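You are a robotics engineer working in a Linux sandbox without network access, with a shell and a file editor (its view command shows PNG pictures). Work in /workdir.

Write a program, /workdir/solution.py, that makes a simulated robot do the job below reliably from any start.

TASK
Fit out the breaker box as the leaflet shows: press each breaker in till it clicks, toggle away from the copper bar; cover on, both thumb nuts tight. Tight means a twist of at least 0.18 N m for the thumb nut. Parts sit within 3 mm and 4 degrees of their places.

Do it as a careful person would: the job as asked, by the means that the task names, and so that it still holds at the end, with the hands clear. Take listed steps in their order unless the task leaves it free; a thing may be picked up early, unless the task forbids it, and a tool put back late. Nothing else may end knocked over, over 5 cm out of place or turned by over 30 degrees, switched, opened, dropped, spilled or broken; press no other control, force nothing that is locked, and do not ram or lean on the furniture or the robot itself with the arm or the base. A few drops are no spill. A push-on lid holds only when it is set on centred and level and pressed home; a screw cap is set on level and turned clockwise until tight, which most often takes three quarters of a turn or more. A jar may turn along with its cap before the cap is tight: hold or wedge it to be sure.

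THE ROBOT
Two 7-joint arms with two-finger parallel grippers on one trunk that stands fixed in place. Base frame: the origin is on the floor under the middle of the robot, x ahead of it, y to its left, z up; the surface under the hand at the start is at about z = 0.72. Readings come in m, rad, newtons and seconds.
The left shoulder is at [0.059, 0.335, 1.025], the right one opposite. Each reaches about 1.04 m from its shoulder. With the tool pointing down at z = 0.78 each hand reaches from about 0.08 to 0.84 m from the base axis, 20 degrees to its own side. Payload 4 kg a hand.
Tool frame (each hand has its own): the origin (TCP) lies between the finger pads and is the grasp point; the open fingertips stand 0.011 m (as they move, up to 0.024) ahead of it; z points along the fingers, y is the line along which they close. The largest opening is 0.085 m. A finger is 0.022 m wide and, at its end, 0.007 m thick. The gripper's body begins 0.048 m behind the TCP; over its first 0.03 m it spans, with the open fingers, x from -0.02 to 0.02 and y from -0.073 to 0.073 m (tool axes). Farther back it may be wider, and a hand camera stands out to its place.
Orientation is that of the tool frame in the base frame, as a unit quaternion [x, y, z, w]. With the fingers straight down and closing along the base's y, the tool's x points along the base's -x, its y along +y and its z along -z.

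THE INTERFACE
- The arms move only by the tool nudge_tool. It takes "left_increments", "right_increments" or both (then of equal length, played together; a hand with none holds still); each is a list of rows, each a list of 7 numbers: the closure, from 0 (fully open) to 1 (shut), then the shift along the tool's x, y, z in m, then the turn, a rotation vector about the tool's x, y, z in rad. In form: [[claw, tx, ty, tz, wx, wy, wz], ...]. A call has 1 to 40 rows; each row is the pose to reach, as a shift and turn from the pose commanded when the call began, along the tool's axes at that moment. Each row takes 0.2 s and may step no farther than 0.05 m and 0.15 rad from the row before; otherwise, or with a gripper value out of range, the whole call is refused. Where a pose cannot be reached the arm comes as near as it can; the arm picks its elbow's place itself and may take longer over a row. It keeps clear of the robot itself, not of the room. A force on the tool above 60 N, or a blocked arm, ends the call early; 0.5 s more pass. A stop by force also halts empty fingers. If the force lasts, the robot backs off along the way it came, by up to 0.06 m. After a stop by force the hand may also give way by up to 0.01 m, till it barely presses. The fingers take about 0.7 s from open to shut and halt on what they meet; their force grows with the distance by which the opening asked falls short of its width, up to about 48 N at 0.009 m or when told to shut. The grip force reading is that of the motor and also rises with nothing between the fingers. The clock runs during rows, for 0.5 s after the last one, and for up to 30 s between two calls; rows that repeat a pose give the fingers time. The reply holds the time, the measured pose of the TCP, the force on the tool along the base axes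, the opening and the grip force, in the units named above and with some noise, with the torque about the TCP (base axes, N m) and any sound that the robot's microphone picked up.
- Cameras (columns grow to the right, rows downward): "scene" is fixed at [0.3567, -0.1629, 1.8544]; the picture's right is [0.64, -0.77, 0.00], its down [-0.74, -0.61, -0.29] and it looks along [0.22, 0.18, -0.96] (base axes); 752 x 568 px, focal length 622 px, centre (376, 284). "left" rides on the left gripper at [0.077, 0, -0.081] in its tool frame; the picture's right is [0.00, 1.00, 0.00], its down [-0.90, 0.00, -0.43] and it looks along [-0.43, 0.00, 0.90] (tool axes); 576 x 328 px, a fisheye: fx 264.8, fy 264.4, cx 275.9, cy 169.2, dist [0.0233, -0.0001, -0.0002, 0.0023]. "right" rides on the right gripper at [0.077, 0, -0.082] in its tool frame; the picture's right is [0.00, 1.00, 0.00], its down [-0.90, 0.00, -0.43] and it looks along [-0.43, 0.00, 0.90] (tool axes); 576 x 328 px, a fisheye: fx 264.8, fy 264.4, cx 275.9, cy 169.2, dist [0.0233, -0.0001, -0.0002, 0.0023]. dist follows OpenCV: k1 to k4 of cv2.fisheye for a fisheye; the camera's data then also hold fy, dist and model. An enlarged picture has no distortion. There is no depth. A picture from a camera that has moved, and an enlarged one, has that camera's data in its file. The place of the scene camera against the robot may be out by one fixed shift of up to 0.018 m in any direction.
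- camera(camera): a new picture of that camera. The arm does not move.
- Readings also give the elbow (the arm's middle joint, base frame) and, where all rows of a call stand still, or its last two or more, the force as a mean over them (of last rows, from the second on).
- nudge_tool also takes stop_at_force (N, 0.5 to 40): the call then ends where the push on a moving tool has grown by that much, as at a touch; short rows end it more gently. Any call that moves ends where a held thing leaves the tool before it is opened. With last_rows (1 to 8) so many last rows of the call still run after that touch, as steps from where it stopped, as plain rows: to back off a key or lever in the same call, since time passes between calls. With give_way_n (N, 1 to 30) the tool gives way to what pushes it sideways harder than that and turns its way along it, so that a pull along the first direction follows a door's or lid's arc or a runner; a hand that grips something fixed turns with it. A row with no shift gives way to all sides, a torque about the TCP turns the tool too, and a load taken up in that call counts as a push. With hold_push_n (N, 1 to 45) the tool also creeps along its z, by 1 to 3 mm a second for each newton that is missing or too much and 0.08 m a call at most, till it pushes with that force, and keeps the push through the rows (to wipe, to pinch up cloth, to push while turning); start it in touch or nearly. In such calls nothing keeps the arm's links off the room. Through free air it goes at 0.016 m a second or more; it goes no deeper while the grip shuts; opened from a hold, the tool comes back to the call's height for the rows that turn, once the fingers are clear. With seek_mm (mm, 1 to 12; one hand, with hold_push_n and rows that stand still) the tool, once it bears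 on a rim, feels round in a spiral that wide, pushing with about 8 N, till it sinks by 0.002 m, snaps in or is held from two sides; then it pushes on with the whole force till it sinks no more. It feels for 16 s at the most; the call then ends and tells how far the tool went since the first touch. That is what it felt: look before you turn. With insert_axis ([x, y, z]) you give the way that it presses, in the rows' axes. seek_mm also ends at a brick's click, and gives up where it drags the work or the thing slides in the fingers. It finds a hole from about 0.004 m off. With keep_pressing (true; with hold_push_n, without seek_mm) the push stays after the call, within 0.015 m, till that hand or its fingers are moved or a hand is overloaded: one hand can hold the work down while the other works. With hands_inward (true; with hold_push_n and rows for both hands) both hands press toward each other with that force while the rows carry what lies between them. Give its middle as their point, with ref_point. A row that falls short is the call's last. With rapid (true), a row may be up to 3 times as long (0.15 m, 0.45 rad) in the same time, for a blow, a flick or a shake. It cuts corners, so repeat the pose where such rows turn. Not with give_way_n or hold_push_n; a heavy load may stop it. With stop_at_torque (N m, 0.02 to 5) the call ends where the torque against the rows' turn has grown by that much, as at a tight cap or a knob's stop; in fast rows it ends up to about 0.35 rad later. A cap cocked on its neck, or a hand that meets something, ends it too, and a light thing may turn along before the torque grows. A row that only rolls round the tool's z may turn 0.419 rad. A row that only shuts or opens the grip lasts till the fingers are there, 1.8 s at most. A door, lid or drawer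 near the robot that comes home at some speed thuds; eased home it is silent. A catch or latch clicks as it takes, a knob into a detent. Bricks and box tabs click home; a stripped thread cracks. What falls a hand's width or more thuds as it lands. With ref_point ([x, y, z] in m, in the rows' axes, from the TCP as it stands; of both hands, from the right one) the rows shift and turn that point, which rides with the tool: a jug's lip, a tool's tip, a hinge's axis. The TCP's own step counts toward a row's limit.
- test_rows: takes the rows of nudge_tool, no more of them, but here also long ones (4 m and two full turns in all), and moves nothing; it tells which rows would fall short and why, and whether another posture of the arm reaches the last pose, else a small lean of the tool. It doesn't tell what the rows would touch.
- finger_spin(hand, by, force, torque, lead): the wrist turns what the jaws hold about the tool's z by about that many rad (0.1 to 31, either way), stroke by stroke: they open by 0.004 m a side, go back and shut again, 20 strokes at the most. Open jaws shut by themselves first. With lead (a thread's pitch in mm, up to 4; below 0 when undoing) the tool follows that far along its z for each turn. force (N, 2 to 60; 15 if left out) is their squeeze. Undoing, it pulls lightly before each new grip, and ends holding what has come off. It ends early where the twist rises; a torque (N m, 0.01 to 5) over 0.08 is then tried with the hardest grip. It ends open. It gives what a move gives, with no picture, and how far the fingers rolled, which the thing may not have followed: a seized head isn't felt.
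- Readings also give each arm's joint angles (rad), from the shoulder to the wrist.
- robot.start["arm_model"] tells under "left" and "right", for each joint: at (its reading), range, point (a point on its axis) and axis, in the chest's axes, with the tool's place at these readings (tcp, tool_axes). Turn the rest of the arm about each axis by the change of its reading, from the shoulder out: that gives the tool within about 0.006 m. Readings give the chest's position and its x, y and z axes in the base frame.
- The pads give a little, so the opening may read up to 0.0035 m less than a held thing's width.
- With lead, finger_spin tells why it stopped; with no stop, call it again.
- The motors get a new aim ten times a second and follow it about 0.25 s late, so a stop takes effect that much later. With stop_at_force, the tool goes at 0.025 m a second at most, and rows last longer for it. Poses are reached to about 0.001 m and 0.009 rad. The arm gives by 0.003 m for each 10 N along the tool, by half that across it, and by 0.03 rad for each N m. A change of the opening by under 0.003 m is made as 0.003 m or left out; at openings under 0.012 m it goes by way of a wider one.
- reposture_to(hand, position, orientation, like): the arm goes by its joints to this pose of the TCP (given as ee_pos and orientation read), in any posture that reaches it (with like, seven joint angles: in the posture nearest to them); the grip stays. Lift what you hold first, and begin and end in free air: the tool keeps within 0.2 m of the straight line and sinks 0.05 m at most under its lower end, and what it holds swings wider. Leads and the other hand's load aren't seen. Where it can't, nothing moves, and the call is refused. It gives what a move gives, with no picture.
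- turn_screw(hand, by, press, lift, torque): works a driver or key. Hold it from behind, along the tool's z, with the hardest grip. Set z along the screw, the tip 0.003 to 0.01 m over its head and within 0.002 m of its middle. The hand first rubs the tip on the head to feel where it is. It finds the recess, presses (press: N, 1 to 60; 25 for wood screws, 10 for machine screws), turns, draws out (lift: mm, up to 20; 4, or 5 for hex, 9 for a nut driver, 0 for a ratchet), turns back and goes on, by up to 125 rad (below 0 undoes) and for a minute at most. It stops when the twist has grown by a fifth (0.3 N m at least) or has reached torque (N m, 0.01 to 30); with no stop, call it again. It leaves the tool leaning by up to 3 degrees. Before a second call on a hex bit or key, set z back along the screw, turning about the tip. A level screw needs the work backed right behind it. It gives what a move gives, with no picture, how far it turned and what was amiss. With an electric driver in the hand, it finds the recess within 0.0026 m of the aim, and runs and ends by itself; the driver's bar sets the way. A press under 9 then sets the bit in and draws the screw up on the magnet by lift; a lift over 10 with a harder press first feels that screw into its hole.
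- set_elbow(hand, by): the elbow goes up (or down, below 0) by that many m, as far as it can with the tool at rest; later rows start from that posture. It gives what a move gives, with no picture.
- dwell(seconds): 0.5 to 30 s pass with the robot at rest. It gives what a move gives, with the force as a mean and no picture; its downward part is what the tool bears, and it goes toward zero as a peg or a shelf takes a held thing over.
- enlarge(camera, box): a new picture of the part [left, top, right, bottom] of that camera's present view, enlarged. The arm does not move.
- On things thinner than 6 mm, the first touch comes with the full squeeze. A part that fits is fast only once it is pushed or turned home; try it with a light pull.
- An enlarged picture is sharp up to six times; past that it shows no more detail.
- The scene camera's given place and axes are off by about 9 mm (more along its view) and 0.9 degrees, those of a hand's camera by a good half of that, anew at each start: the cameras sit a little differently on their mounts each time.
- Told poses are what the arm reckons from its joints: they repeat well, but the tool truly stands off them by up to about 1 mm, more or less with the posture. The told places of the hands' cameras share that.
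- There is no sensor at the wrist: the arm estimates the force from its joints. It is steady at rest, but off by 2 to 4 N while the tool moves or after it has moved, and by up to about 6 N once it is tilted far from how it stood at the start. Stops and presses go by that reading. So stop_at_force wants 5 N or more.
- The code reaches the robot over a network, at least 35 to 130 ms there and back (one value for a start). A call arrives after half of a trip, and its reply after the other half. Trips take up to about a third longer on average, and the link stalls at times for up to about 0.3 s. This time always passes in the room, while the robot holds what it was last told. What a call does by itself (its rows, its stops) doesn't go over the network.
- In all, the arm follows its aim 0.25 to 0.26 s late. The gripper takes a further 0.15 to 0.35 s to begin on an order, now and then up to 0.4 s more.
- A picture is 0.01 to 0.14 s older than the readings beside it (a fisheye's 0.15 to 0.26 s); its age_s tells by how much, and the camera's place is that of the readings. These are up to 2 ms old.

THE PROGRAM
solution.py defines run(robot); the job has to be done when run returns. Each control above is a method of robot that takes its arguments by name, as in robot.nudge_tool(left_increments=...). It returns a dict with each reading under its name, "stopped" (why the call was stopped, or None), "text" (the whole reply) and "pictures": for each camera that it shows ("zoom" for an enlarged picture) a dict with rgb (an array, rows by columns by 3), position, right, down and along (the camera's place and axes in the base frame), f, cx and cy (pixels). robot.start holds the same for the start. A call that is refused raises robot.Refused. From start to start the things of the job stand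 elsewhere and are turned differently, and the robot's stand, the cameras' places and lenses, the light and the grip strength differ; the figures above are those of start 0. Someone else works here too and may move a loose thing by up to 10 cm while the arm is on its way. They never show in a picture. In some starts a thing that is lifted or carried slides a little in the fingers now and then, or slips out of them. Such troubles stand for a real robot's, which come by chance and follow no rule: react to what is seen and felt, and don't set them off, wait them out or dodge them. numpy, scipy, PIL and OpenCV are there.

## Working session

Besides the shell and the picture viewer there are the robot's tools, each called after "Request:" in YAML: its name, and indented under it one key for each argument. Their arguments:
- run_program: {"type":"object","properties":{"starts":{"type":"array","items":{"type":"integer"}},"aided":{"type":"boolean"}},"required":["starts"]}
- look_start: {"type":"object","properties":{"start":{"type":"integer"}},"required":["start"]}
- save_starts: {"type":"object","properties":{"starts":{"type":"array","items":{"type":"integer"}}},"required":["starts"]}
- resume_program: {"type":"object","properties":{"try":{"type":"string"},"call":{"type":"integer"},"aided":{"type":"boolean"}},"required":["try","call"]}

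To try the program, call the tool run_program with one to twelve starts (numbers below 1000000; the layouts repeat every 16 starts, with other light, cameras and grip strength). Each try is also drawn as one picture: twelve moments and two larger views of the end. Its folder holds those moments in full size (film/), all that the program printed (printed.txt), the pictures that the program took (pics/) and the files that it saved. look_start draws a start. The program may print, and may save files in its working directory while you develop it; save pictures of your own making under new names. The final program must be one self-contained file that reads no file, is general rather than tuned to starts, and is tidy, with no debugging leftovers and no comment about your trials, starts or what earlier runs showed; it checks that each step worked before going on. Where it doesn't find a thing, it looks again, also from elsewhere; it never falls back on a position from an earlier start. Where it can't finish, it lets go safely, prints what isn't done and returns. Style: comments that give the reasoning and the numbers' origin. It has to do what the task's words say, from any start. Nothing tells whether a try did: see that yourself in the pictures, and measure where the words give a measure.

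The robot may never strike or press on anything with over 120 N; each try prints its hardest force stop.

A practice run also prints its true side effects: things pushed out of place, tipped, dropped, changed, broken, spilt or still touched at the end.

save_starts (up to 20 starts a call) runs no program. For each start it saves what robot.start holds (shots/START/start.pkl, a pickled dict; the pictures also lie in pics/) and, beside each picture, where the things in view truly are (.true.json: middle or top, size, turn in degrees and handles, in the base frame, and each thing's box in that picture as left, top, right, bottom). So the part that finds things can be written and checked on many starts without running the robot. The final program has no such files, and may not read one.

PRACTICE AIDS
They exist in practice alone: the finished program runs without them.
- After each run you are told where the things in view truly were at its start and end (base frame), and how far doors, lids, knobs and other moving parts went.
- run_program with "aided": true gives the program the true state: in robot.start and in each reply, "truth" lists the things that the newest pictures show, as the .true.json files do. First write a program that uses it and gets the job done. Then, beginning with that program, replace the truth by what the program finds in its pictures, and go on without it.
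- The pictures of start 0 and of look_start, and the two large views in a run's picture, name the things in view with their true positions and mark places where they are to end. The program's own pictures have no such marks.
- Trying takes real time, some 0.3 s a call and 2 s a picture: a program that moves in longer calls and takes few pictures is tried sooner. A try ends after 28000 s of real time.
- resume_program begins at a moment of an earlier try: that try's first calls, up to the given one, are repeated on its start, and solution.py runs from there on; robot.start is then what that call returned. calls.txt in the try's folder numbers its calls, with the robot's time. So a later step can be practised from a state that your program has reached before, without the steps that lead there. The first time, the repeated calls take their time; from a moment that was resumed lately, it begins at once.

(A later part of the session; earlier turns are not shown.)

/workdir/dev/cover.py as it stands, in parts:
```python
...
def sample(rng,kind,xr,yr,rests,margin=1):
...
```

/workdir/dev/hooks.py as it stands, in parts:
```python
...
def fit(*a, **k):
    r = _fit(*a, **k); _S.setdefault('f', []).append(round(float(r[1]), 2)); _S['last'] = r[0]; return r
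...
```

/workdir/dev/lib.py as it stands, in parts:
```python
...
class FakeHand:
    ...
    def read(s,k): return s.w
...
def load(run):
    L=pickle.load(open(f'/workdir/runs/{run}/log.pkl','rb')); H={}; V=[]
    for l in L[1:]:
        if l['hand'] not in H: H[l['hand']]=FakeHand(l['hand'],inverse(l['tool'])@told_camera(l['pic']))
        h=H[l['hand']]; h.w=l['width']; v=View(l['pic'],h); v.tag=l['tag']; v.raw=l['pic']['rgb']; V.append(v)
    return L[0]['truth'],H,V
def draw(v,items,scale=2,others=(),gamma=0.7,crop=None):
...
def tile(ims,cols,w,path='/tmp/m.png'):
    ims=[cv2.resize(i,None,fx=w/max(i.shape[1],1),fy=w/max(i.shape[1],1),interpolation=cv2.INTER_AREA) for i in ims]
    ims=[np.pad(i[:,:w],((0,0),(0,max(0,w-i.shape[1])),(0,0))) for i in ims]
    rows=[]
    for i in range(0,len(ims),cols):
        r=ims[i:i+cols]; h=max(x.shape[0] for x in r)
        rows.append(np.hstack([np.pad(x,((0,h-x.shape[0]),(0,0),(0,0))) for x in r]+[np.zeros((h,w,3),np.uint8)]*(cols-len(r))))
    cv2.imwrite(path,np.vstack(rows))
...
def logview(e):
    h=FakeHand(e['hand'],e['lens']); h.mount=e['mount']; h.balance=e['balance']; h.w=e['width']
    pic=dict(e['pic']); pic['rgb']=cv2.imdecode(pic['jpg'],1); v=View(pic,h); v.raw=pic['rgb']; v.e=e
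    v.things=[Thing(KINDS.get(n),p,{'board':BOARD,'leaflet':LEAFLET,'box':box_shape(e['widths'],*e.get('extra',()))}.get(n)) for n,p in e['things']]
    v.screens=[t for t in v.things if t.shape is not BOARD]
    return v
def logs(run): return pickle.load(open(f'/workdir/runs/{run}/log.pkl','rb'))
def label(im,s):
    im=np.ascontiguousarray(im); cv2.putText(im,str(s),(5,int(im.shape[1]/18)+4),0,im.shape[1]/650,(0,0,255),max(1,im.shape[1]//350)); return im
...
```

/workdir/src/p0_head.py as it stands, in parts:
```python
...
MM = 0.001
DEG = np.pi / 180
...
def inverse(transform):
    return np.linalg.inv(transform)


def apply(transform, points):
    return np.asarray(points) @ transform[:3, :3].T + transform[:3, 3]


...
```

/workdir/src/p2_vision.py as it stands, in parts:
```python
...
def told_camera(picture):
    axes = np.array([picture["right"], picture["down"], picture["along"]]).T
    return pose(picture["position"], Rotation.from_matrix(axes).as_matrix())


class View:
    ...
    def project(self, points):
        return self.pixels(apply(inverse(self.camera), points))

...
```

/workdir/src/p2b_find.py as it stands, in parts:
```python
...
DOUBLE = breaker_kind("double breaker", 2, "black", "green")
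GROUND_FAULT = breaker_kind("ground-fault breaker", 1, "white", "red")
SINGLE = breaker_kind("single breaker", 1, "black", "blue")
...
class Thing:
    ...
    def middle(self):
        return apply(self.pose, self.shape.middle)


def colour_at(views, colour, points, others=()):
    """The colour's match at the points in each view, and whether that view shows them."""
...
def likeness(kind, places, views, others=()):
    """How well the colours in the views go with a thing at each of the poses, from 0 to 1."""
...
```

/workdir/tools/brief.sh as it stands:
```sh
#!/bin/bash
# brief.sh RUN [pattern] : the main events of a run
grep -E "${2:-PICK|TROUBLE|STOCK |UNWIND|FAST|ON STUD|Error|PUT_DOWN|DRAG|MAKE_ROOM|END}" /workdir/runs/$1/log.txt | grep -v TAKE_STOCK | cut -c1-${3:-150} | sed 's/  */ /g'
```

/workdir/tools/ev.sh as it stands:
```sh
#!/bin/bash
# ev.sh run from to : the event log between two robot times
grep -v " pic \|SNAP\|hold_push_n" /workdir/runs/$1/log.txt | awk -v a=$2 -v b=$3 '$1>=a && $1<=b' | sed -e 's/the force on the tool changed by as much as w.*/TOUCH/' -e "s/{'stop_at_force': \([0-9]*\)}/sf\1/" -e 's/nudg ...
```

```bash
cd /workdir && tools/brief.sh 033_start105 "PICK|TROUBLE|UNWIND|FAST|Error|PUT_DOWN|DRAG|MAKE_ROOM|END|DROP|over 60|blocked" 135 | sed 's/ground-fault breaker/GF/; s/ breaker//' | head -100
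```

```text
 67.4 PICK left double [582.7 359.2 757.1] tilt 90 width 40 final False fwd [-1. -0. -0.] tooltilt 0
 116.2 PICK right double [384.5 -89. 744.7] tilt 90 width 40 final False fwd [-0.8 -0. -0.6] tooltilt 35
 151.0 PICK left double [385. 31. 757.1] tilt 0 width 40 final True fwd [ 0. 0. -1.] tooltilt 0
 179.2 DROP double offset [-66.3 -98.6 95.6]
 181.2 TROUBLE in fit_breaker ('dropped on purpose',) [528.2 108. 876.9]
 394.8 PICK left double [611.5 95.4 787. ] tilt 137 width 50.8 final False fwd [0. 0.7 0.7] tooltilt 2
 430.5 PICK right double [384.5 -89. 756.9] tilt 90 width 50.8 final False fwd [ 0. 1. -0.] tooltilt 0
 462.7 PICK left double [385.4 151. 756.9] tilt 90 width 50.8 final False fwd [ 0. 0.7 -0.7] tooltilt 45
 496.8 PICK left double [384.5 -89. 757.1] tilt 0 width 40 final True fwd [ 0. 0. -1.] tooltilt 0
 539.5 PICK left GF [750.6 595.3 740.5] tilt 95 width 40 final False fwd [-0.8 -0. -0.6] tooltilt 41
 574.0 PICK left GF [384.7 -29. 757.1] tilt 0 width 40 final True fwd [ 0. 0. -1.] tooltilt 0
 592.5 PICK left GF [385.1 -28.9 757.6] tilt 0 width 40 final True fwd [ 0. 0. -1.] tooltilt 0
 619.2 PICK left GF [385.2 -28.6 757.5] tilt 0 width 40 final True fwd [ 0. 0. -1.] tooltilt 0
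 646.2 PICK left GF [385. -28.5 757.6] tilt 0 width 40 final True fwd [ 0. 0. -1.] tooltilt 0
 672.5 PICK left GF [385.1 -28.7 757.6] tilt 0 width 40 final True fwd [ 0. 0. -1.] tooltilt 0
 698.1 PICK left GF [385.1 -28.8 757.2] tilt 0 width 40 final True fwd [ 0. 0. -1.] tooltilt 0
 724.1 PICK left GF [385. -28.7 757.7] tilt 0 width 40 final True fwd [ 0. 0. -1.] tooltilt 0
 750.1 PICK left GF [385. -28.8 757.6] tilt 0 width 40 final True fwd [ 0. 0. -1.] tooltilt 0
 776.4 PICK left GF [385.2 -28.6 757.9] tilt 0 width 40 final True fwd [ 0. 0. -1.] tooltilt 0
 803.4 PICK left GF [385. -28.8 757.4] tilt 0 width 40 final True fwd [ 0. 0. -1.] tooltilt 0
 830.0 PICK left GF [385. -28.7 757.4] tilt 0 width 40 final True fwd [ 0. 0. -1.] tooltilt 0
 856.0 TROUBLE in fetch ('the GF would not be held the right way',) False
 856.0 PICK left GF [384.9 -28.6 757.6] tilt 0 width 40 final True fwd [ 0. 0. -1.] tooltilt 0
 882.1 PICK left GF [385.1 -28.7 757.4] tilt 0 width 40 final True fwd [ 0. 0. -1.] tooltilt 0
 907.7 PICK left GF [385.1 -28.7 757.7] tilt 0 width 40 final True fwd [ 0. 0. -1.] tooltilt 0
 933.7 PICK left GF [384.8 -28.7 757.1] tilt 0 width 40 final True fwd [ 0. 0. -1.] tooltilt 0
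 959.6 PICK left GF [384.8 -28.9 757.4] tilt 0 width 40 final True fwd [ 0. 0. -1.] tooltilt 0
 985.7 PICK left GF [385.1 -28.8 757.5] tilt 0 width 40 final True fwd [ 0. 0. -1.] tooltilt 0
 1011.9 PICK left GF [385.1 -28.6 757.9] tilt 0 width 40 final True fwd [ 0. 0. -1.] tooltilt 0
 1037.7 PICK left GF [385.1 -28.5 757.5] tilt 0 width 40 final True fwd [ 0. 0. -1.] tooltilt 0
 1063.7 PICK left GF [385. -28.7 757.2] tilt 0 width 40 final True fwd [ 0. 0. -1.] tooltilt 0
 1089.6 PICK left GF [385. -28.4 758. ] tilt 0 width 40 final True fwd [ 0. 0. -1.] tooltilt 0
 1115.3 PICK left GF [385.4 -28.7 757.7] tilt 1 width 40 final True fwd [ 0. 0. -1.] tooltilt 1
 1141.5 PICK left GF [385.1 -28.6 757.1] tilt 0 width 40 final True fwd [ 0. 0. -1.] tooltilt 0
 1167.5 TROUBLE in fetch ('the GF would not be held the right way',) False
 1167.5 PICK left GF [384.9 -28.6 757.3] tilt 0 width 40 final True fwd [ 0. 0. -1.] tooltilt 0
 1187.7 PICK left GF [385.3 -28.5 757.4] tilt 0 width 40 final True fwd [ 0. 0. -1.] tooltilt 0
 1209.4 PICK left GF [385.1 -28.9 757.3] tilt 0 width 40 final True fwd [ 0. 0. -1.] tooltilt 0
 1230.4 PICK left GF [385.5 -28.6 757.8] tilt 0 width 40 final True fwd [ 0. 0. -1.] tooltilt 0
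 1250.0 PICK left GF [385.3 -28.5 757.5] tilt 0 width 40 final True fwd [ 0. 0. -1.] tooltilt 0
 1276.7 PICK left GF [385.1 -28.5 757.9] tilt 0 width 40 final True fwd [ 0. 0. -1.] tooltilt 0
 1301.0 DROP GF offset [-18.4 -23.4 95.5]
 1303.0 TROUBLE in fit_breaker ('dropped on purpose',) [576. 145.7 877.7]
 1315.2 PICK right GF [584.3 96.2 767.7] tilt 91 width 40 final False fwd [ 0.8 -0. -0.6] tooltilt 37
 1372.9 PICK left GF [384.5 -89. 757.1] tilt 0 width 40 final True fwd [ 0. 0. -1.] tooltilt 0
 1422.3 PICK left single [520.6 465.9 743.6] tilt 90 width 40 final False fwd [-0.8 -0. -0.6] tooltilt 35
 1453.4 PICK left single [384.7 -29. 757.1] tilt 0 width 40 final True fwd [ 0. 0. -1.] tooltilt 0
 1480.0 DROP single offset [-30.2 15.1 94.3]
 1481.8 TROUBLE in fit_breaker ('dropped on purpose',) [564.3 158.4 877. ]
 1503.3 PICK left single [540.4 155.8 828.5] tilt 41 width 40 final False fwd [-0.6 -0. -0.8] tooltilt 54
 1561.3 PICK left single [384.5 -89. 757.1] tilt 0 width 40 final True fwd [ 0. 0. -1.] tooltilt 0
 1606.2 PICK left single [609.3 449.6 744.2] tilt 90 width 74 final False fwd [-0.6 -0. -0.8] tooltilt 55
 1639.2 PICK left single [ 384.2 -149. 757.1] tilt 0 width 40 final True fwd [ 0. 0. -1.] tooltilt 0
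 1670.1 DROP single offset [-101.7 73.2 94.9]
 1672.3 TROUBLE in fit_breaker ('dropped on purpose',) [493.2 190.3 877.4]
 1877.2 PICK left single [725.2 376.1 744.6] tilt 90 width 74 final False fwd [-1. -0. -0.] tooltilt 0
 1938.7 PICK right single [ 384.2 -149. 732. ] tilt 90 width 74 final False fwd [-0.8 -0. -0.6] tooltilt 35
 1972.2 PICK left single [384.7 -29. 757.1] tilt 0 width 40 final True fwd [ 0. 0. -1.] tooltilt 0
 2016.2 PICK left GF [751.4 148.5 744.9] tilt 90 width 74 final False fwd [-0.9 -0. -0.3] tooltilt 20
 2047.1 PICK right GF [ 384.2 -149. 732. ] tilt 90 width 74 final False fwd [-0.8 -0. -0.6] tooltilt 35
 2081.1 PICK left GF [384.7 -29. 757.1] tilt 0 width 40 final True fwd [ 0. 0. -1.] tooltilt 0
 2109.7 DROP GF offset [-4.4 3.9 87.1]
 2111.7 TROUBLE in fit_breaker ('dropped on purpose',) [591. 97.7 868.3]
 2290.5 PICK left GF [595.7 41.7 763.9] tilt 93 width 40 final False fwd [ 1. -0. -0.] tooltilt 4
 2344.5 TROUBLE in lift ('the GF is caught on something',) [591.6 42.5 789.9]
 2524.0 PICK left GF [595.2 42.4 763.6] tilt 93 width 40 final False fwd [ 1. -0. -0.] tooltilt 3
 2578.9 TROUBLE in lift ('the GF is caught on something',) [592.6 43.1 789.9]
 2788.9 PICK left GF [592.9 40.3 764.7] tilt 90 width 40 final False fwd [ 1. -0. -0.] tooltilt 0
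 2841.7 TROUBLE in lift ('the GF is caught on something',) [590.3 41.4 790.1]
 3027.1 TROUBLE in fetch ('no GF is to be seen',) False
 3215.5 PICK left GF [592.4 40.5 763.4] tilt 92 width 40 final False fwd [ 1. -0. -0.] tooltilt 3
 3270.1 TROUBLE in lift ('the GF is caught on something',) [590. 42. 790.7]
 3478.3 PICK left GF [591.7 43. 765.6] tilt 90 width 40 final False fwd [ 1. -0. -0.] tooltilt 0
 3535.1 TROUBLE in mind_load ('the GF slipped in the left hand',) [519.7 -68.6 840.4]
 3545.2 #1497 nudge_ l {} p [466.3 -65.1 807.8] F [-1.8 3.9 -8.9] w 52.8 row 6 (left hand): the arm was blocked (hand on something ou
 3545.2 UNWIND left [466.3 -65.1 807.8] [1.175, 0.838, 0.649, 1.576, -0.627, 0.778, 2.292]
 3560.5 UNWIND left [422. -93.5 794. ] [0.555, 0.929, -0.572, 1.41, 0.557, 0.958, 1.895]
 3571.3 TROUBLE in move ('the left hand does not get to [ 0.4 -0.1 0.8]',) False
 3580.6 TROUBLE in lift ('the GF is caught on something',) [380.1 -85.3 865.8]
 3872.7 TROUBLE in fetch ('no GF is to be seen',) False
 4113.8 PICK left GF [ 474.7 -133.4 781.7] tilt 8 width 40 final True fwd [ 0. 0. -1.] tooltilt 8
 4202.5 PICK left GF [ 475.3 -134.1 781.7] tilt 7 width 40 final True fwd [ 0. 0. -1.] tooltilt 7
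 4257.8 TROUBLE in lift ('the GF is caught on something',) [ 475.9 -134.1 792.4]
 4560.6 TROUBLE in fetch ('no GF is to be seen',) False
 4808.4 PICK left GF [ 474.1 -133.2 789.3] tilt 20 width 40 final True fwd [ 0. 0. -1.] tooltilt 20
 4868.0 TROUBLE in aim ('the box is not where it was',) [593.6 130.4 775.2]
 4909.9 UNWIND left [391.5 -25.7 826.1] [0.641, 0.723, -0.197, 1.59, 0.049, 0.908, 2.314]
 4922.0 UNWIND left [387.9 -29.7 829.3] [0.379, 0.815, -0.651, 1.578, 0.417, 0.967, 2.012]
 4933.0 TROUBLE in move ('the left hand does not get to [ 0.4 -0. 0.8]',) False
 4941.6 TROUBLE in lift ('the GF is caught on something',) [385. -30.1 864.4]
 4948.4 END cpu 2772.721353046
```

```bash
cd /workdir && tools/ev.sh 033_start105 574 650 | cut -c1-150 | head -40; grep -n "would not be held" runs/033_start110/log.txt
```

```text
 574.0 PICK left GF [384.7 -29. 757.1] tilt 0 width 40 final True fwd [ 0. 0. -1.] tooltilt 0
 579.0 confirm GF False 0.48 4 [0.47, 0.48] [-0. 0. 0. 0. 0. -0.]
 579.0 TAKE_STOCK 120.3
 592.5 box True 0.93 0.93 5 [-0.9 0.5 0. -0.2]
 592.5 confirm cover True 0.82 2 [0.82, 0.81] [ 1.1 1.4 -1. -0. -0. 0. ]
 592.5 confirm thumb nut True 0.98 86 [0.98, 0.99] [ 1. 1.4 -0.2 -0. 0. 0.1]
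 592.5 confirm GF True 0.77 12 [0.77, 0.77] [-0.2 -0.3 -0.2 -0.3 0.1 0.1]
 592.5 STOCK [('gro', [751, 149, 745], 90), ('sin', [750, 478, 745], 90), ('sin', [725, 376, 745], 90), ('sin', [521, 463, 745], 90), ('sin', [610, 44
 592.5 PICK left GF [385.1 -28.9 757.6] tilt 0 width 40 final True fwd [ 0. 0. -1.] tooltilt 0
 605.9 confirm GF False 0.52 6 [0.11, 0.52] [-0. 0. 0. 0. -0. -0.]
 605.9 TAKE_STOCK 124.9
 619.2 box True 0.9 0.9 5 [-0.2 0.2 -0. -0. ]
 619.2 confirm cover True 0.84 2 [0.84, 0.81] [-0.1 0.2 -0.1 0. -0. -0. ]
 619.2 confirm thumb nut True 0.96 86 [0.96, 0.95] [ 0.1 0.1 0.1 -0. -0. -0.1]
 619.2 confirm GF True 0.79 12 [0.79, 0.77] [-0.2 -0.3 -0.2 -0.3 0.1 0.1]
 619.2 STOCK [('gro', [751, 149, 745], 90), ('sin', [750, 478, 745], 90), ('sin', [725, 376, 745], 90), ('sin', [521, 463, 745], 90), ('sin', [610, 44
 619.2 PICK left GF [385.2 -28.6 757.5] tilt 0 width 40 final True fwd [ 0. 0. -1.] tooltilt 0
 632.7 confirm GF False 0.55 6 [0.1, 0.55] [ 0. 0. 0. 0. -0. -0.]
 632.7 TAKE_STOCK 129.6
 646.2 box True 0.89 0.89 5 [ 0.1 -0.4 -0. 0. ]
 646.2 confirm cover True 0.82 2 [0.82, 0.81] [ 0.3 -0.1 -0.3 -0. -0. 0. ]
 646.2 confirm thumb nut True 0.93 85 [0.92, 0.93] [-0.5 0.4 -0.1 -0. -0. 0. ]
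 646.2 confirm GF True 0.81 2 [0.81, 0.82] [-0.2 -0.4 -0.2 -0.4 0.2 0.1]
 646.2 STOCK [('gro', [751, 149, 745], 90), ('sin', [750, 478, 745], 90), ('sin', [725, 376, 745], 90), ('sin', [521, 463, 745], 90), ('sin', [610, 44
 646.2 PICK left GF [385. -28.5 757.6] tilt 0 width 40 final True fwd [ 0. 0. -1.] tooltilt 0
259:  511.7 TROUBLE in fetch ('the ground-fault breaker would not be held the right way',) False
372:  670.1 TROUBLE in fetch ('the ground-fault breaker would not be held the right way',) False
```

```bash
cd /workdir && awk '$1>574 && $1<640' runs/033_start105/log.txt | grep "pic " | head -8; grep -m3 -B2 "confirm ground-fault breaker False" runs/033_start110/log.txt | cut -c1-150; grep TUNE runs/033_start1{05,10}/log.txt | cut -c1-200
```

```text
  579.0 #256 pic 86 l come_over grip
  582.2 #259 pic 87 l look_at look_round
  592.5 #263 pic 88 l look_at look_round
  605.9 #266 pic 89 l come_over grip
  608.9 #269 pic 90 l look_at look_round
  619.2 #273 pic 91 l look_at look_round
  632.7 #276 pic 92 l come_over grip
  636.0 #279 pic 93 l look_at look_round
  382.0 PICK left ground-fault breaker [392.8 -70.5 757.3] tilt 0 width 40 final True fwd [ 0.  0. -1.] tooltilt 0
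  385.7 #170 pic 47 l come_over grip
  385.7  confirm ground-fault breaker False 0.54 10 [0.07, 0.54] [ 0.  0.  0. -0. -0.  0.]
--
  393.3 PICK left ground-fault breaker [392.3 -70.5 756.7] tilt 0 width 40 final True fwd [ 0.  0. -1.] tooltilt 0
  398.7 #177 pic 50 l come_over grip
  398.7  confirm ground-fault breaker False 0.55 10 [0.11, 0.55] [ 0.  0.  0. -0.  0.  0.]
--
  406.4 PICK left ground-fault breaker [392.5 -70.4 756.8] tilt 0 width 40 final True fwd [ 0.  0. -1.] tooltilt 0
  411.7 #184 pic 53 l come_over grip
  411.7  confirm ground-fault breaker False 0.54 10 [0.1, 0.54] [ 0.  0.  0. -0. -0.  0.]
runs/033_start105/log.txt:   20.8 TUNE right [  4.   -3.6 -12.5  -0.1   0.5   0.2] [0.88, 0.87, 0.89] [595.  131.1 732.2] -89.84 [ 97.4 101.2 101.5]
runs/033_start105/log.txt:   39.0 TUNE left [ 1.8 -1.7 -1.6 -0.3 -0.3  0.1] [0.91, 0.98, 0.95] [595.3 130.7 731.6] -89.82 [ 96.3 100.6 103.3]
runs/033_start110/log.txt:   19.4 TUNE right [-0.7 -4.6 -4.4  0.3  0.4  0.7] [0.96, 0.88, 0.81] [595.1 -20.2 731.7] -90.1 [104.  101.2  95.2]
runs/033_start110/log.txt:   37.7 TUNE left [-2.8  0.7 -6.5 -0.7  0.1  0. ] [0.87, 0.86, 0.68] [595.  -19.5 731.4] -90.21 [101. 101.  98.]
```

```bash
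cd /workdir && cat > /tmp/t26.py <<'EOF'
exec(open('/workdir/dev/lib.py').read())
ims=[]
for run,idx in (('033_start105',(86,89)),('033_start110',(47,50))):
    L=logs(run)
    for i in idx:
        v=logview(L[i]); th=min((t for t in v.things if t.kind is GROUND_FAULT),key=lambda t:t.middle[0]); oth=[t for t in v.screens if t is not th]
        p,s=fit(th.shape,th.pose,[v],[3*MM]*3+[4*DEG]*3,(5,4,3,2,1.5,1,1),oth)
        out=[]
        for col,pts,w in GROUND_FAULT.paints:
            val,seen=colour_at([v],col,apply(p,pts),oth); out.append((col,val.sum().round(1),seen.sum()))
        print(run,i,round(s,2),likeness(GROUND_FAULT,p[None],[v],oth),out, v.hand.balance, v.sample(v.rgb,v.project(apply(p,[[0,0,.06],[0,-.03,.05],[0,.03,.05],[0.012,0,.03],[-0.012,0,.03]]))).round().tolist())
        ims.append(draw(v,[(th.shape,p)],2,oth,gamma=1))
tile(ims,4,400)
EOF
python3 /tmp/t26.py
```

```text
033_start105 86 0.76 [0.48] [('red', np.float32(4.0), np.float32(4.0)), ('white', np.float32(10.6), np.float32(34.0))] [0.96 1.01 1.03] [[166.0, 152.0, 142.0], [153.0, 144.0, 139.0], [158.0, 149.0, 141.0], [159.0, 146.0, 136.0], [142.0, 114.0, 85.0]]
033_start105 89 0.76 [0.51] [('red', np.float32(4.0), np.float32(4.0)), ('white', np.float32(11.7), np.float32(34.0))] [0.96 1.01 1.03] [[157.0, 144.0, 135.0], [154.0, 144.0, 139.0], [157.0, 149.0, 139.0], [166.0, 153.0, 143.0], [145.0, 117.0, 87.0]]
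033_start110 47 0.64 [0.58] [('red', np.float32(4.0), np.float32(4.0)), ('white', np.float32(14.9), np.float32(34.0))] [1.01 1.01 0.98] [[191.0, 180.0, 175.0], [177.0, 176.0, 180.0], [182.0, 180.0, 173.0], [142.0, 124.0, 104.0], [140.0, 132.0, 128.0]]
033_start110 50 0.65 [0.58] [('red', np.float32(4.0), np.float32(4.0)), ('white', np.float32(15.1), np.float32(34.0))] [1.01 1.01 0.98] [[190.0, 181.0, 175.0], [172.0, 171.0, 175.0], [174.0, 170.0, 164.0], [139.0, 122.0, 104.0], [148.0, 142.0, 136.0]]
```

View /tmp/m.png

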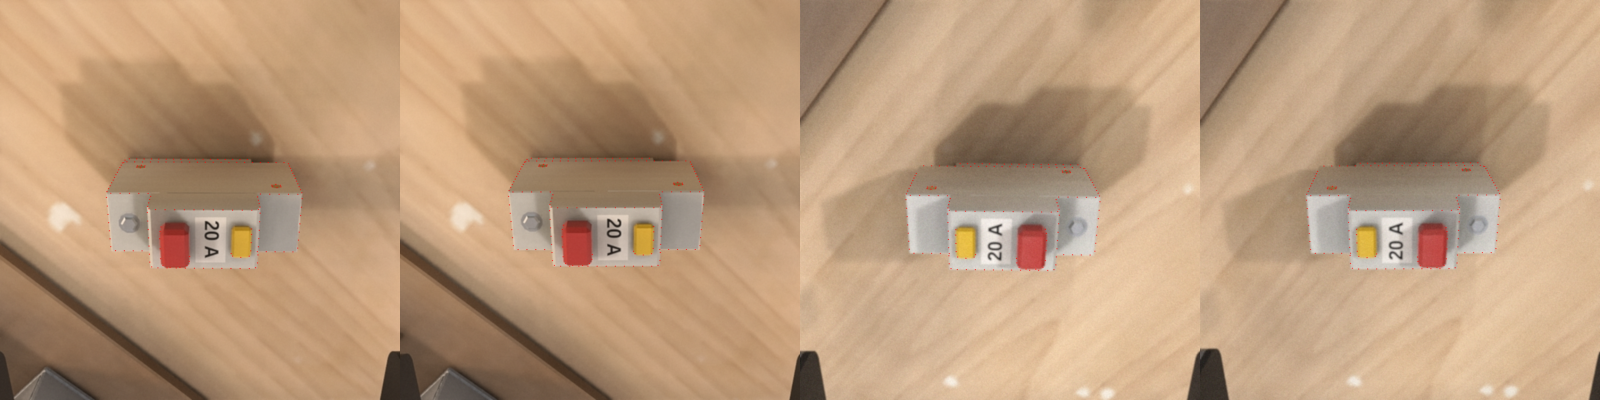

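```bash
cd /workdir && tools/brief.sh 033_start110 "PICK|TROUBLE|UNWIND|FAST|Error|PUT_DOWN|DRAG|MAKE_ROOM|END|DROP|above|blocked|ON STUD" 150 | sed 's/ground-fault breaker/GF/; s/ breaker//; s/final \(True\|False\) fwd//' | awk '$1>670' | head -75
```

```text
 670.1 TROUBLE in fetch ('the GF would not be held the right way',) False
 670.1 PICK left GF [392.6 -70.4 756.8] tilt 0 width 40  [ 0. 0. -1.] tooltilt 0
 682.5 PICK left GF [392.5 -70.4 756.8] tilt 1 width 40  [ 0. 0. -1.] tooltilt 1
 695.2 PICK left GF [392.5 -70.1 756.9] tilt 0 width 40  [ 0. 0. -1.] tooltilt 0
 708.2 PICK left GF [392.4 -70.4 757. ] tilt 0 width 40  [ 0. 0. -1.] tooltilt 0
 721.0 PICK left GF [392.2 -70.4 757.7] tilt 0 width 40  [ 0. 0. -1.] tooltilt 0
 734.3 PICK right GF [392.7 -70.7 756.6] tilt 0 width 40  [ 0. 0. -1.] tooltilt 0
 767.0 DROP GF offset [-59.4 -1.9 95.4]
 768.8 TROUBLE in fit_breaker ('dropped on purpose',) [535.5 16.6 876.6]
 781.5 PICK right GF [575.6 -27.5 766.7] tilt 99 width 74  [ 0.9 -0. -0.3] tooltilt 30
 828.2 PICK left GF [384.3 -0.5 731.6] tilt 90 width 74  [ 0.8 -0. -0.6] tooltilt 35
 862.6 PICK right GF [384.3 119.5 756.7] tilt 0 width 40  [ 0. 0. -1.] tooltilt 0
 910.5 PICK left single [561.1 256.7 769.2] tilt 0 width 40  [ 0. 0. -1.] tooltilt 0
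 943.2 DROP single offset [-11. -22.6 95.9]
 945.1 TROUBLE in fit_breaker ('dropped on purpose',) [583.4 -30.1 877.8]
 959.4 PICK right single [574.2 -65.3 767. ] tilt 89 width 40  [ 1. -0. -0.] tooltilt 9
 1012.7 PICK left single [582.9 453.3 737.9] tilt 94 width 40  [-0.6 -0. -0.8] tooltilt 59
 1038.4 TROUBLE in mind_load ('the single slipped in the left hand',) [592.2 355.4 795.9]
 1056.6 PICK left single [577.1 426.2 742. ] tilt 101 width 74  [-0.8 -0. -0.6] tooltilt 47
 1095.2 PICK right single [384.3 119.5 756.7] tilt 0 width 40  [ 0. 0. -1.] tooltilt 0
 1141.6 PICK left single [382.9 -0.7 731.8] tilt 90 width 74  [ 0.8 -0. -0.6] tooltilt 35
 1177.5 PICK right single [384.3 119.5 756.7] tilt 0 width 40  [ 0. 0. -1.] tooltilt 0
 1209.0 DROP single offset [-35. -47.4 94.7]
 1210.8 TROUBLE in fit_breaker ('dropped on purpose',) [559.7 -80.8 875.7]
 1225.0 PICK right single [ 591.7 -104.7 781.6] tilt 53 width 74  [ 0.7 -0. -0.7] tooltilt 20
 1284.8 PICK left single [ 384.3 -120.5 756.7] tilt 0 width 40  [ 0. 0. -1.] tooltilt 0
 1346.6 DRAG left GF [722. -35.4 744.3] [20. -0. -0.] [50. -0.1 -0. ] tooltilt 25 294.9
 1364.1 PICK right GF [767.3 -35.4 743.7] tilt 90 width 74  [-0.9 0. 0.3] tooltilt 20
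 1403.0 PICK left GF [384.3 -0.5 731.6] tilt 90 width 74  [-0.8 -0. -0.6] tooltilt 35
 1432.1 TROUBLE in mind_load ('the GF slipped in the left hand',) [383.2 46.7 789.9]
 1445.0 PICK right GF [349.6 24.4 731.6] tilt 90 width 40  [-0.6 -0. -0.8] tooltilt 55
 1481.6 PICK left GF [ 384.3 -180.5 756.7] tilt 0 width 40  [ 0. 0. -1.] tooltilt 0
 1506.3 TROUBLE in mind_load ('the GF slipped in the left hand',) [ 384.3 -180.8 792.7]
 1517.8 PICK left GF [ 401.5 -193.8 757.2] tilt 0 width 40  [ 0. 0. -1.] tooltilt 0
 1546.4 DROP GF offset [-39.2 81.9 93.3]
 1548.4 TROUBLE in fit_breaker ('dropped on purpose',) [555.1 23.9 875.1]
 1768.1 PICK right GF [ 809.7 -126.4 760.5] tilt 158 width 25.4  [ 0. -0. 1.] tooltilt 22
 1805.4 PICK right GF [ 809.3 -195.7 777.9] tilt 9 width 40  [ 0. 0. -1.] tooltilt 9
 1991.4 PICK right GF [532. 10.9 816.4] tilt 14 width 40  [ 0. 0. -1.] tooltilt 14
 2026.3 PICK right GF [533.9 4.8 792.8] tilt 18 width 40  [ 0. 0. -1.] tooltilt 18
 2041.0 TROUBLE in mind_load ('the GF slipped in the right hand',) [535. 5.2 827.9]
 2225.9 PICK right GF [533.3 4.8 793.1] tilt 16 width 40  [ 0. 0. -1.] tooltilt 16
 2292.1 PICK left single [675. 282.4 743.7] tilt 90 width 74  [-1. -0. -0.] tooltilt 0
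 2324.1 PICK right single [ 384.3 -120.5 731.6] tilt 90 width 40  [-0.8 -0. -0.6] tooltilt 35
 2361.2 PICK right single [384.3 -0.5 756.7] tilt 0 width 40  [ 0. 0. -1.] tooltilt 0
 2380.6 DROP single offset [ 0.6 0. 82. ]
 2382.4 TROUBLE in fit_breaker ('dropped on purpose',) [595.5 -84.2 863.3]
 2448.7 PICK left single [706.3 394.1 743.5] tilt 90 width 74  [-1. -0. -0.] tooltilt 0
 2482.6 PICK right single [ 384.3 -120.5 731.6] tilt 90 width 40  [-0.8 -0. -0.6] tooltilt 35
 2518.6 PICK right single [384.3 -0.5 756.7] tilt 0 width 40  [ 0. 0. -1.] tooltilt 0
 2537.9 DROP single offset [-0. -0.5 85.4]
 2539.7 TROUBLE in fit_breaker ('dropped on purpose',) [ 595.3 -109.8 866.7]
 2554.7 PICK right single [ 590.6 -113.8 790.1] tilt 15 width 40  [ 0. 0. -1.] tooltilt 15
 2622.8 PICK right cover [ 595.3 -360.9 753.4] tilt 0 width 12  [ 0. 0. -1.] tooltilt 0
 2643.5 DROP cover offset [-94.5 -2.3 42. ]
 2645.7 TROUBLE in put_cover_on ('dropped on purpose',) [501.1 -15.4 852.4]
 2672.8 PICK right cover [455.5 1.7 775.8] tilt 32 width 12  [ 0. 0. -1.] tooltilt 32
 2688.8 TROUBLE in mind_load ('the cover slipped in the right hand',) [455.9 1.7 812.6]
 2764.7 PICK right cover [459.2 2.1 776.6] tilt 33 width 12  [ 0. 0. -1.] tooltilt 33
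 2789.7 PICK right thumb nut [ 739.8 -153.6 739.9] tilt 0 width 26  [ 0. 0. -1.] tooltilt 0
 2815.3 DROP thumb nut offset [-1.2 2.4 23.6]
 2817.5 TROUBLE in start_nut ('dropped on purpose',) [594.1 111.8 840.7]
 2848.6 ON STUD [0.98, 0.98, 0.98] [ 0.7 0. 7. -0. -0. 0. ]
 3081.2 ON STUD [1.0, 1.0, 1.0] [ 1. 0.6 0.5 -0. 0. -0. ]
 3081.2 PICK right thumb nut [ 833.4 -364.4 727.9] tilt 0 width 26  [-0. -0.3 -0.9] tooltilt 20
 3119.8 PICK right thumb nut [384.3 -0.5 728. ] tilt 0 width 26  [ 0. 0. -1.] tooltilt 0
 3144.5 DROP thumb nut offset [-32.4 47.3 34.7]
 3146.9 TROUBLE in start_nut ('dropped on purpose',) [ 562.8 -102.6 852. ]
 3336.3 PICK right thumb nut [600.9 11.5 817.6] tilt 63 width 26  [-0.8 -0. -0.6] tooltilt 8
 3503.3 UNWIND right [ 812.8 -614.5 899.6] [-0.237, 1.045, 0.592, 0.84, -0.887, 0.969, -0.227]
 3526.0 #1458 nudge_ r {} p [ 850. -604.3 898.9] F [ 2. -1.6 1.2] w 85.1 row 12 (right hand): the arm was blocked (hand on something outside)
 3526.0 UNWIND right [ 850. -604.3 898.9] [-0.433, 1.103, 0.023, 0.649, -0.379, 0.908, 0.356]
 3539.5 UNWIND right [ 872.2 -519.4 907.8] [-0.143, 1.094, 0.087, 0.614, 0.122, 0.935, 0.661]
 3541.0 #1467 nudge_ r {} p [ 869.4 -517.6 914.7] F [0.7 2.7 1.5] w 85.1 row 2 (right hand): the arm was blocked (hand on something outside)
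 3551.8 TROUBLE in move ('the right hand does not get to [ 0.9 -0.5 0.9]',) False
```

```bash
cd /workdir && ls runs/033_start110/film | head -20; grep -c "" runs/033_start110/log.txt; awk '$1>3146 && $1<3545' runs/033_start110/log.txt | grep -v "confirm\|POSTURE\|repost" | cut -c1-170 | awk '{k=$3$6$7} k!=p{print} {p=k}' | head -50
```

```text
00_0s.png
01_80s.png
02_218s.png
03_340s.png
04_657s.png
05_995s.png
06_1400s.png
07_1928s.png
08_2641s.png
09_3142s.png
10_3681s.png
11_4267s.png
1810
 3146.9 SNAP 1268 dropped
 3146.9 TROUBLE in start_nut ('dropped on purpose',) [ 562.8 -102.6  852. ]
 3146.9 FREE_HANDS 1004.5
 3149.4 #1269 nudge_ r {'stop_at_force': 20} p [ 562.6 -101.6  919.6] F [ 0.4 -2.2  0.5] w 85.1  
 3149.4 TAKE_STOCK 1004.5
 3151.2 #1271 pic 400 r look_at look_round
 3153.7  box True 0.83 0.83 5 [ 0.4  0.4  0.  -0. ]
 3153.7 STOCK  [] missing ['thumb nut']
 3159.9 #1275 pic 402 r look_at take_stock
 3159.9  box True 0.84 0.84 5 [-0.1  0.   0.   0.1]
 3159.9 STOCK {'fallen': True} [] missing ['thumb nut']
 3168.7 #1277 pic 403 r look_at sweep
 3192.4  box True 0.74 0.74 5 [-0.6 -0.5  0.  -0.1]
 3201.6 #1295 pic 411 r look_at look_round
 3204.6 STOCK {'fallen': False} [] missing ['thumb nut']
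 3211.8 #1301 pic 413 l look_at sweep
 3264.8  box True 0.81 0.81 5 [0.7 0.5 0.  0. ]
 3270.5 #1334 pic 429 r look_at look_round
 3274.0 STOCK {'fallen': False} [] missing ['thumb nut']
 3285.1 #1340 pic 431 l look_at sweep
 3336.3  box True 0.77 0.77 5 [-0.2  0.1  0.  -0. ]
 3336.3 STOCK {'fallen': True} [('thu', [601, 11, 818], 63)] missing []
 3336.3 SNAP 1371 the right thumb nut
 3336.3 START_NUT 1033.8
 3336.3 PICK right thumb nut [600.9  11.5 817.6] tilt 63 width 26 final False fwd [-0.8 -0.  -0.6] tooltilt 8
 3356.8 #1373 pic 447 r come_over grip
 3356.8 TAKE_STOCK 1037.8
 3359.0 #1375 pic 448 r look_at look_round
 3362.1  box True 0.86 0.86 5 [ 0.1 -0.5 -0.   0. ]
 3362.1 STOCK  [] missing ['thumb nut']
 3372.2 #1380 pic 450 r look_at take_stock
 3372.2  box True 0.83 0.83 5 [0.1 0.1 0.  0. ]
 3372.2 STOCK {'fallen': True} [] missing ['thumb nut']
 3390.2 #1384 pic 451 r look_at sweep
 3416.3  box True 0.74 0.74 5 [-0.8  0.   0.   0. ]
 3424.9 #1404 pic 459 r look_at look_round
 3429.0 STOCK {'fallen': False} [] missing ['thumb nut']
 3438.8 #1409 pic 461 l look_at sweep
 3491.7  box True 0.8 0.8 5 [ 0.6 -0.1  0.  -0.1]
 3496.4 #1442 pic 477 r look_at look_round
 3503.3 #1445 nudge_ r {} p [ 812.8 -614.5  899.6] F [-2.6  1.9 -1.9] w 86.1  row 9 (right hand): the force on the tool passed its limit at 69 N (the readings are from af
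 3503.3 UNWIND right [ 812.8 -614.5  899.6] [-0.237, 1.045, 0.592, 0.84, -0.887, 0.969, -0.227]
 3522.8 #1457 pic 479 r look_at look_round
 3526.0 #1458 nudge_ r {} p [ 850.  -604.3  898.9] F [ 2.  -1.6  1.2] w 85.1  row 12 (right hand): the arm was blocked (hand on something outside)
 3526.0 UNWIND right [ 850.  -604.3  898.9] [-0.433, 1.103, 0.023, 0.649, -0.379, 0.908, 0.356]
 3539.5 UNWIND right [ 872.2 -519.4  907.8] [-0.143, 1.094, 0.087, 0.614, 0.122, 0.935, 0.661]
 3541.0 #1467 nudge_ r {} p [ 869.4 -517.6  914.7] F [0.7 2.7 1.5] w 85.1  row 2 (right hand): the arm was blocked (hand on something outside)
```

View /workdir/runs/033_start110/film.png

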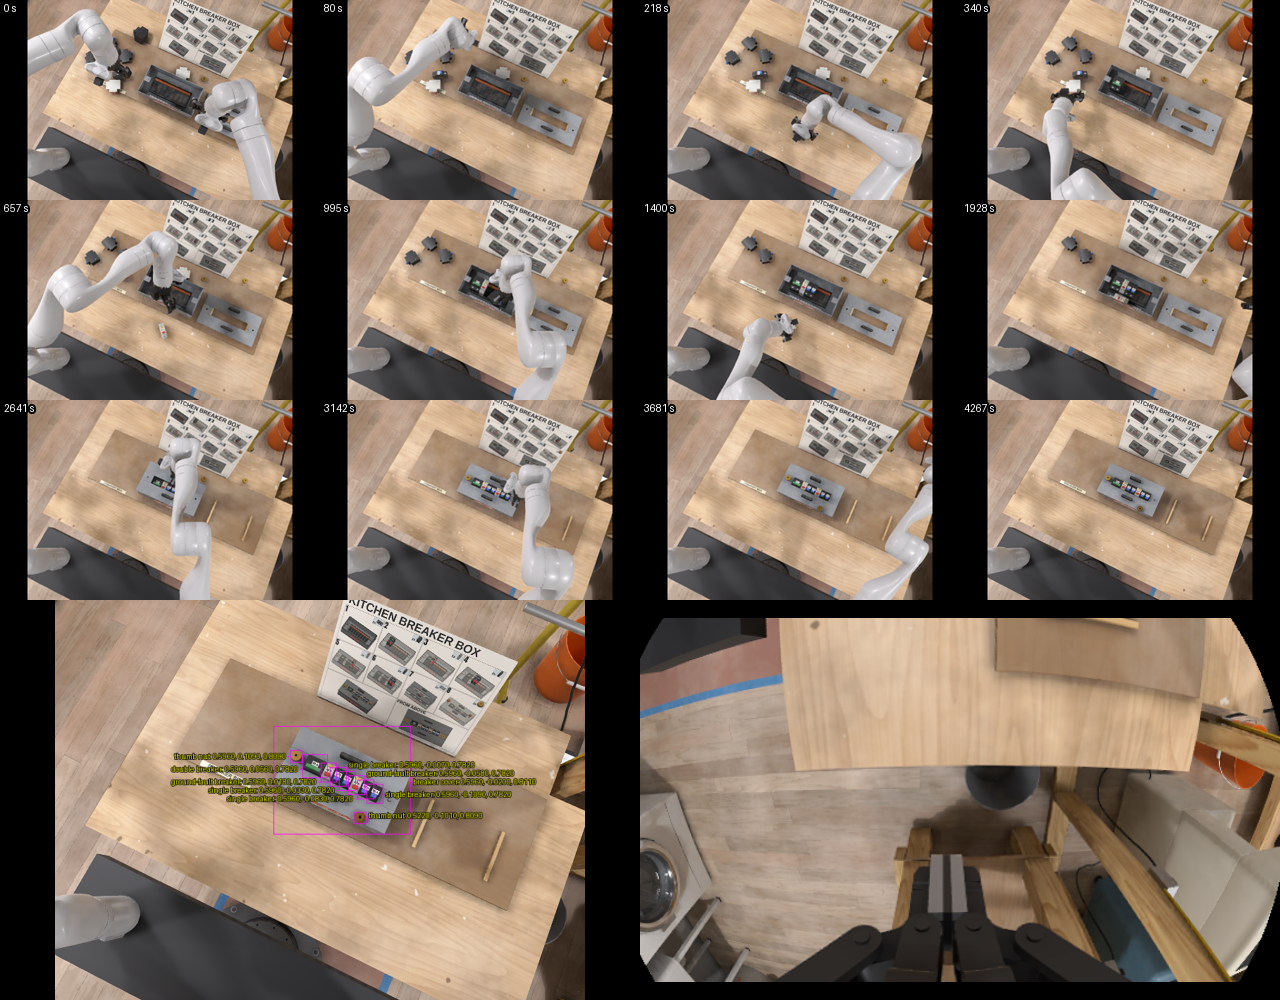

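```bash
cd /workdir && ls shots | tr '\n' ' '; cat > /tmp/t27.py <<'EOF'
exec(open('/workdir/dev/lib.py').read())
import glob
ims=[]
for d in sorted(glob.glob('/workdir/runs/0[23]*_start*/snaps.pkl')):
    S=pickle.load(open(d,'rb')); ks=[k for k in S if k!='start']
    s=int(d.split('start')[1].split('/')[0])
    if not ks or s in [x[0] for x in ims] or S['start']['time_s']>0 or s<32: continue
    B=S[ks[0]]['fixed'][1][1]; p=S['start']['pictures']['scene']; C=told_camera(p)
    u,v=np.meshgrid(np.arange(-.85,.85,.004),np.arange(.6,-.55,-.004)); W=apply(inverse(C)@B,np.stack([u,v,0*u],-1))
    px=W[...,:2]/W[...,2:]*p['f']+[p['cx'],p['cy']]
    im=cv2.remap(p['rgb'][:,:,::-1].copy(),np.float32(px),None,cv2.INTER_LINEAR)
    cv2.rectangle(im,(int((.85-.6)/.004),int((.6-.27)/.004)),(int((.85+.6)/.004),int((.6+.45)/.004)),(0,0,255),1)
    ims.append((s,label(im,s)))
print([s for s,_ in ims]); tile([i for _,i in ims][:16],4,400)
EOF
python3 /tmp/t27.py
```

```text
0 1 10 11 12 13 14 15 2 3 4 5 6 7 8 9 [35, 40, 41, 42, 38, 43, 44, 45, 46, 47, 32, 33, 34, 36, 37, 39, 100, 105, 110]
```

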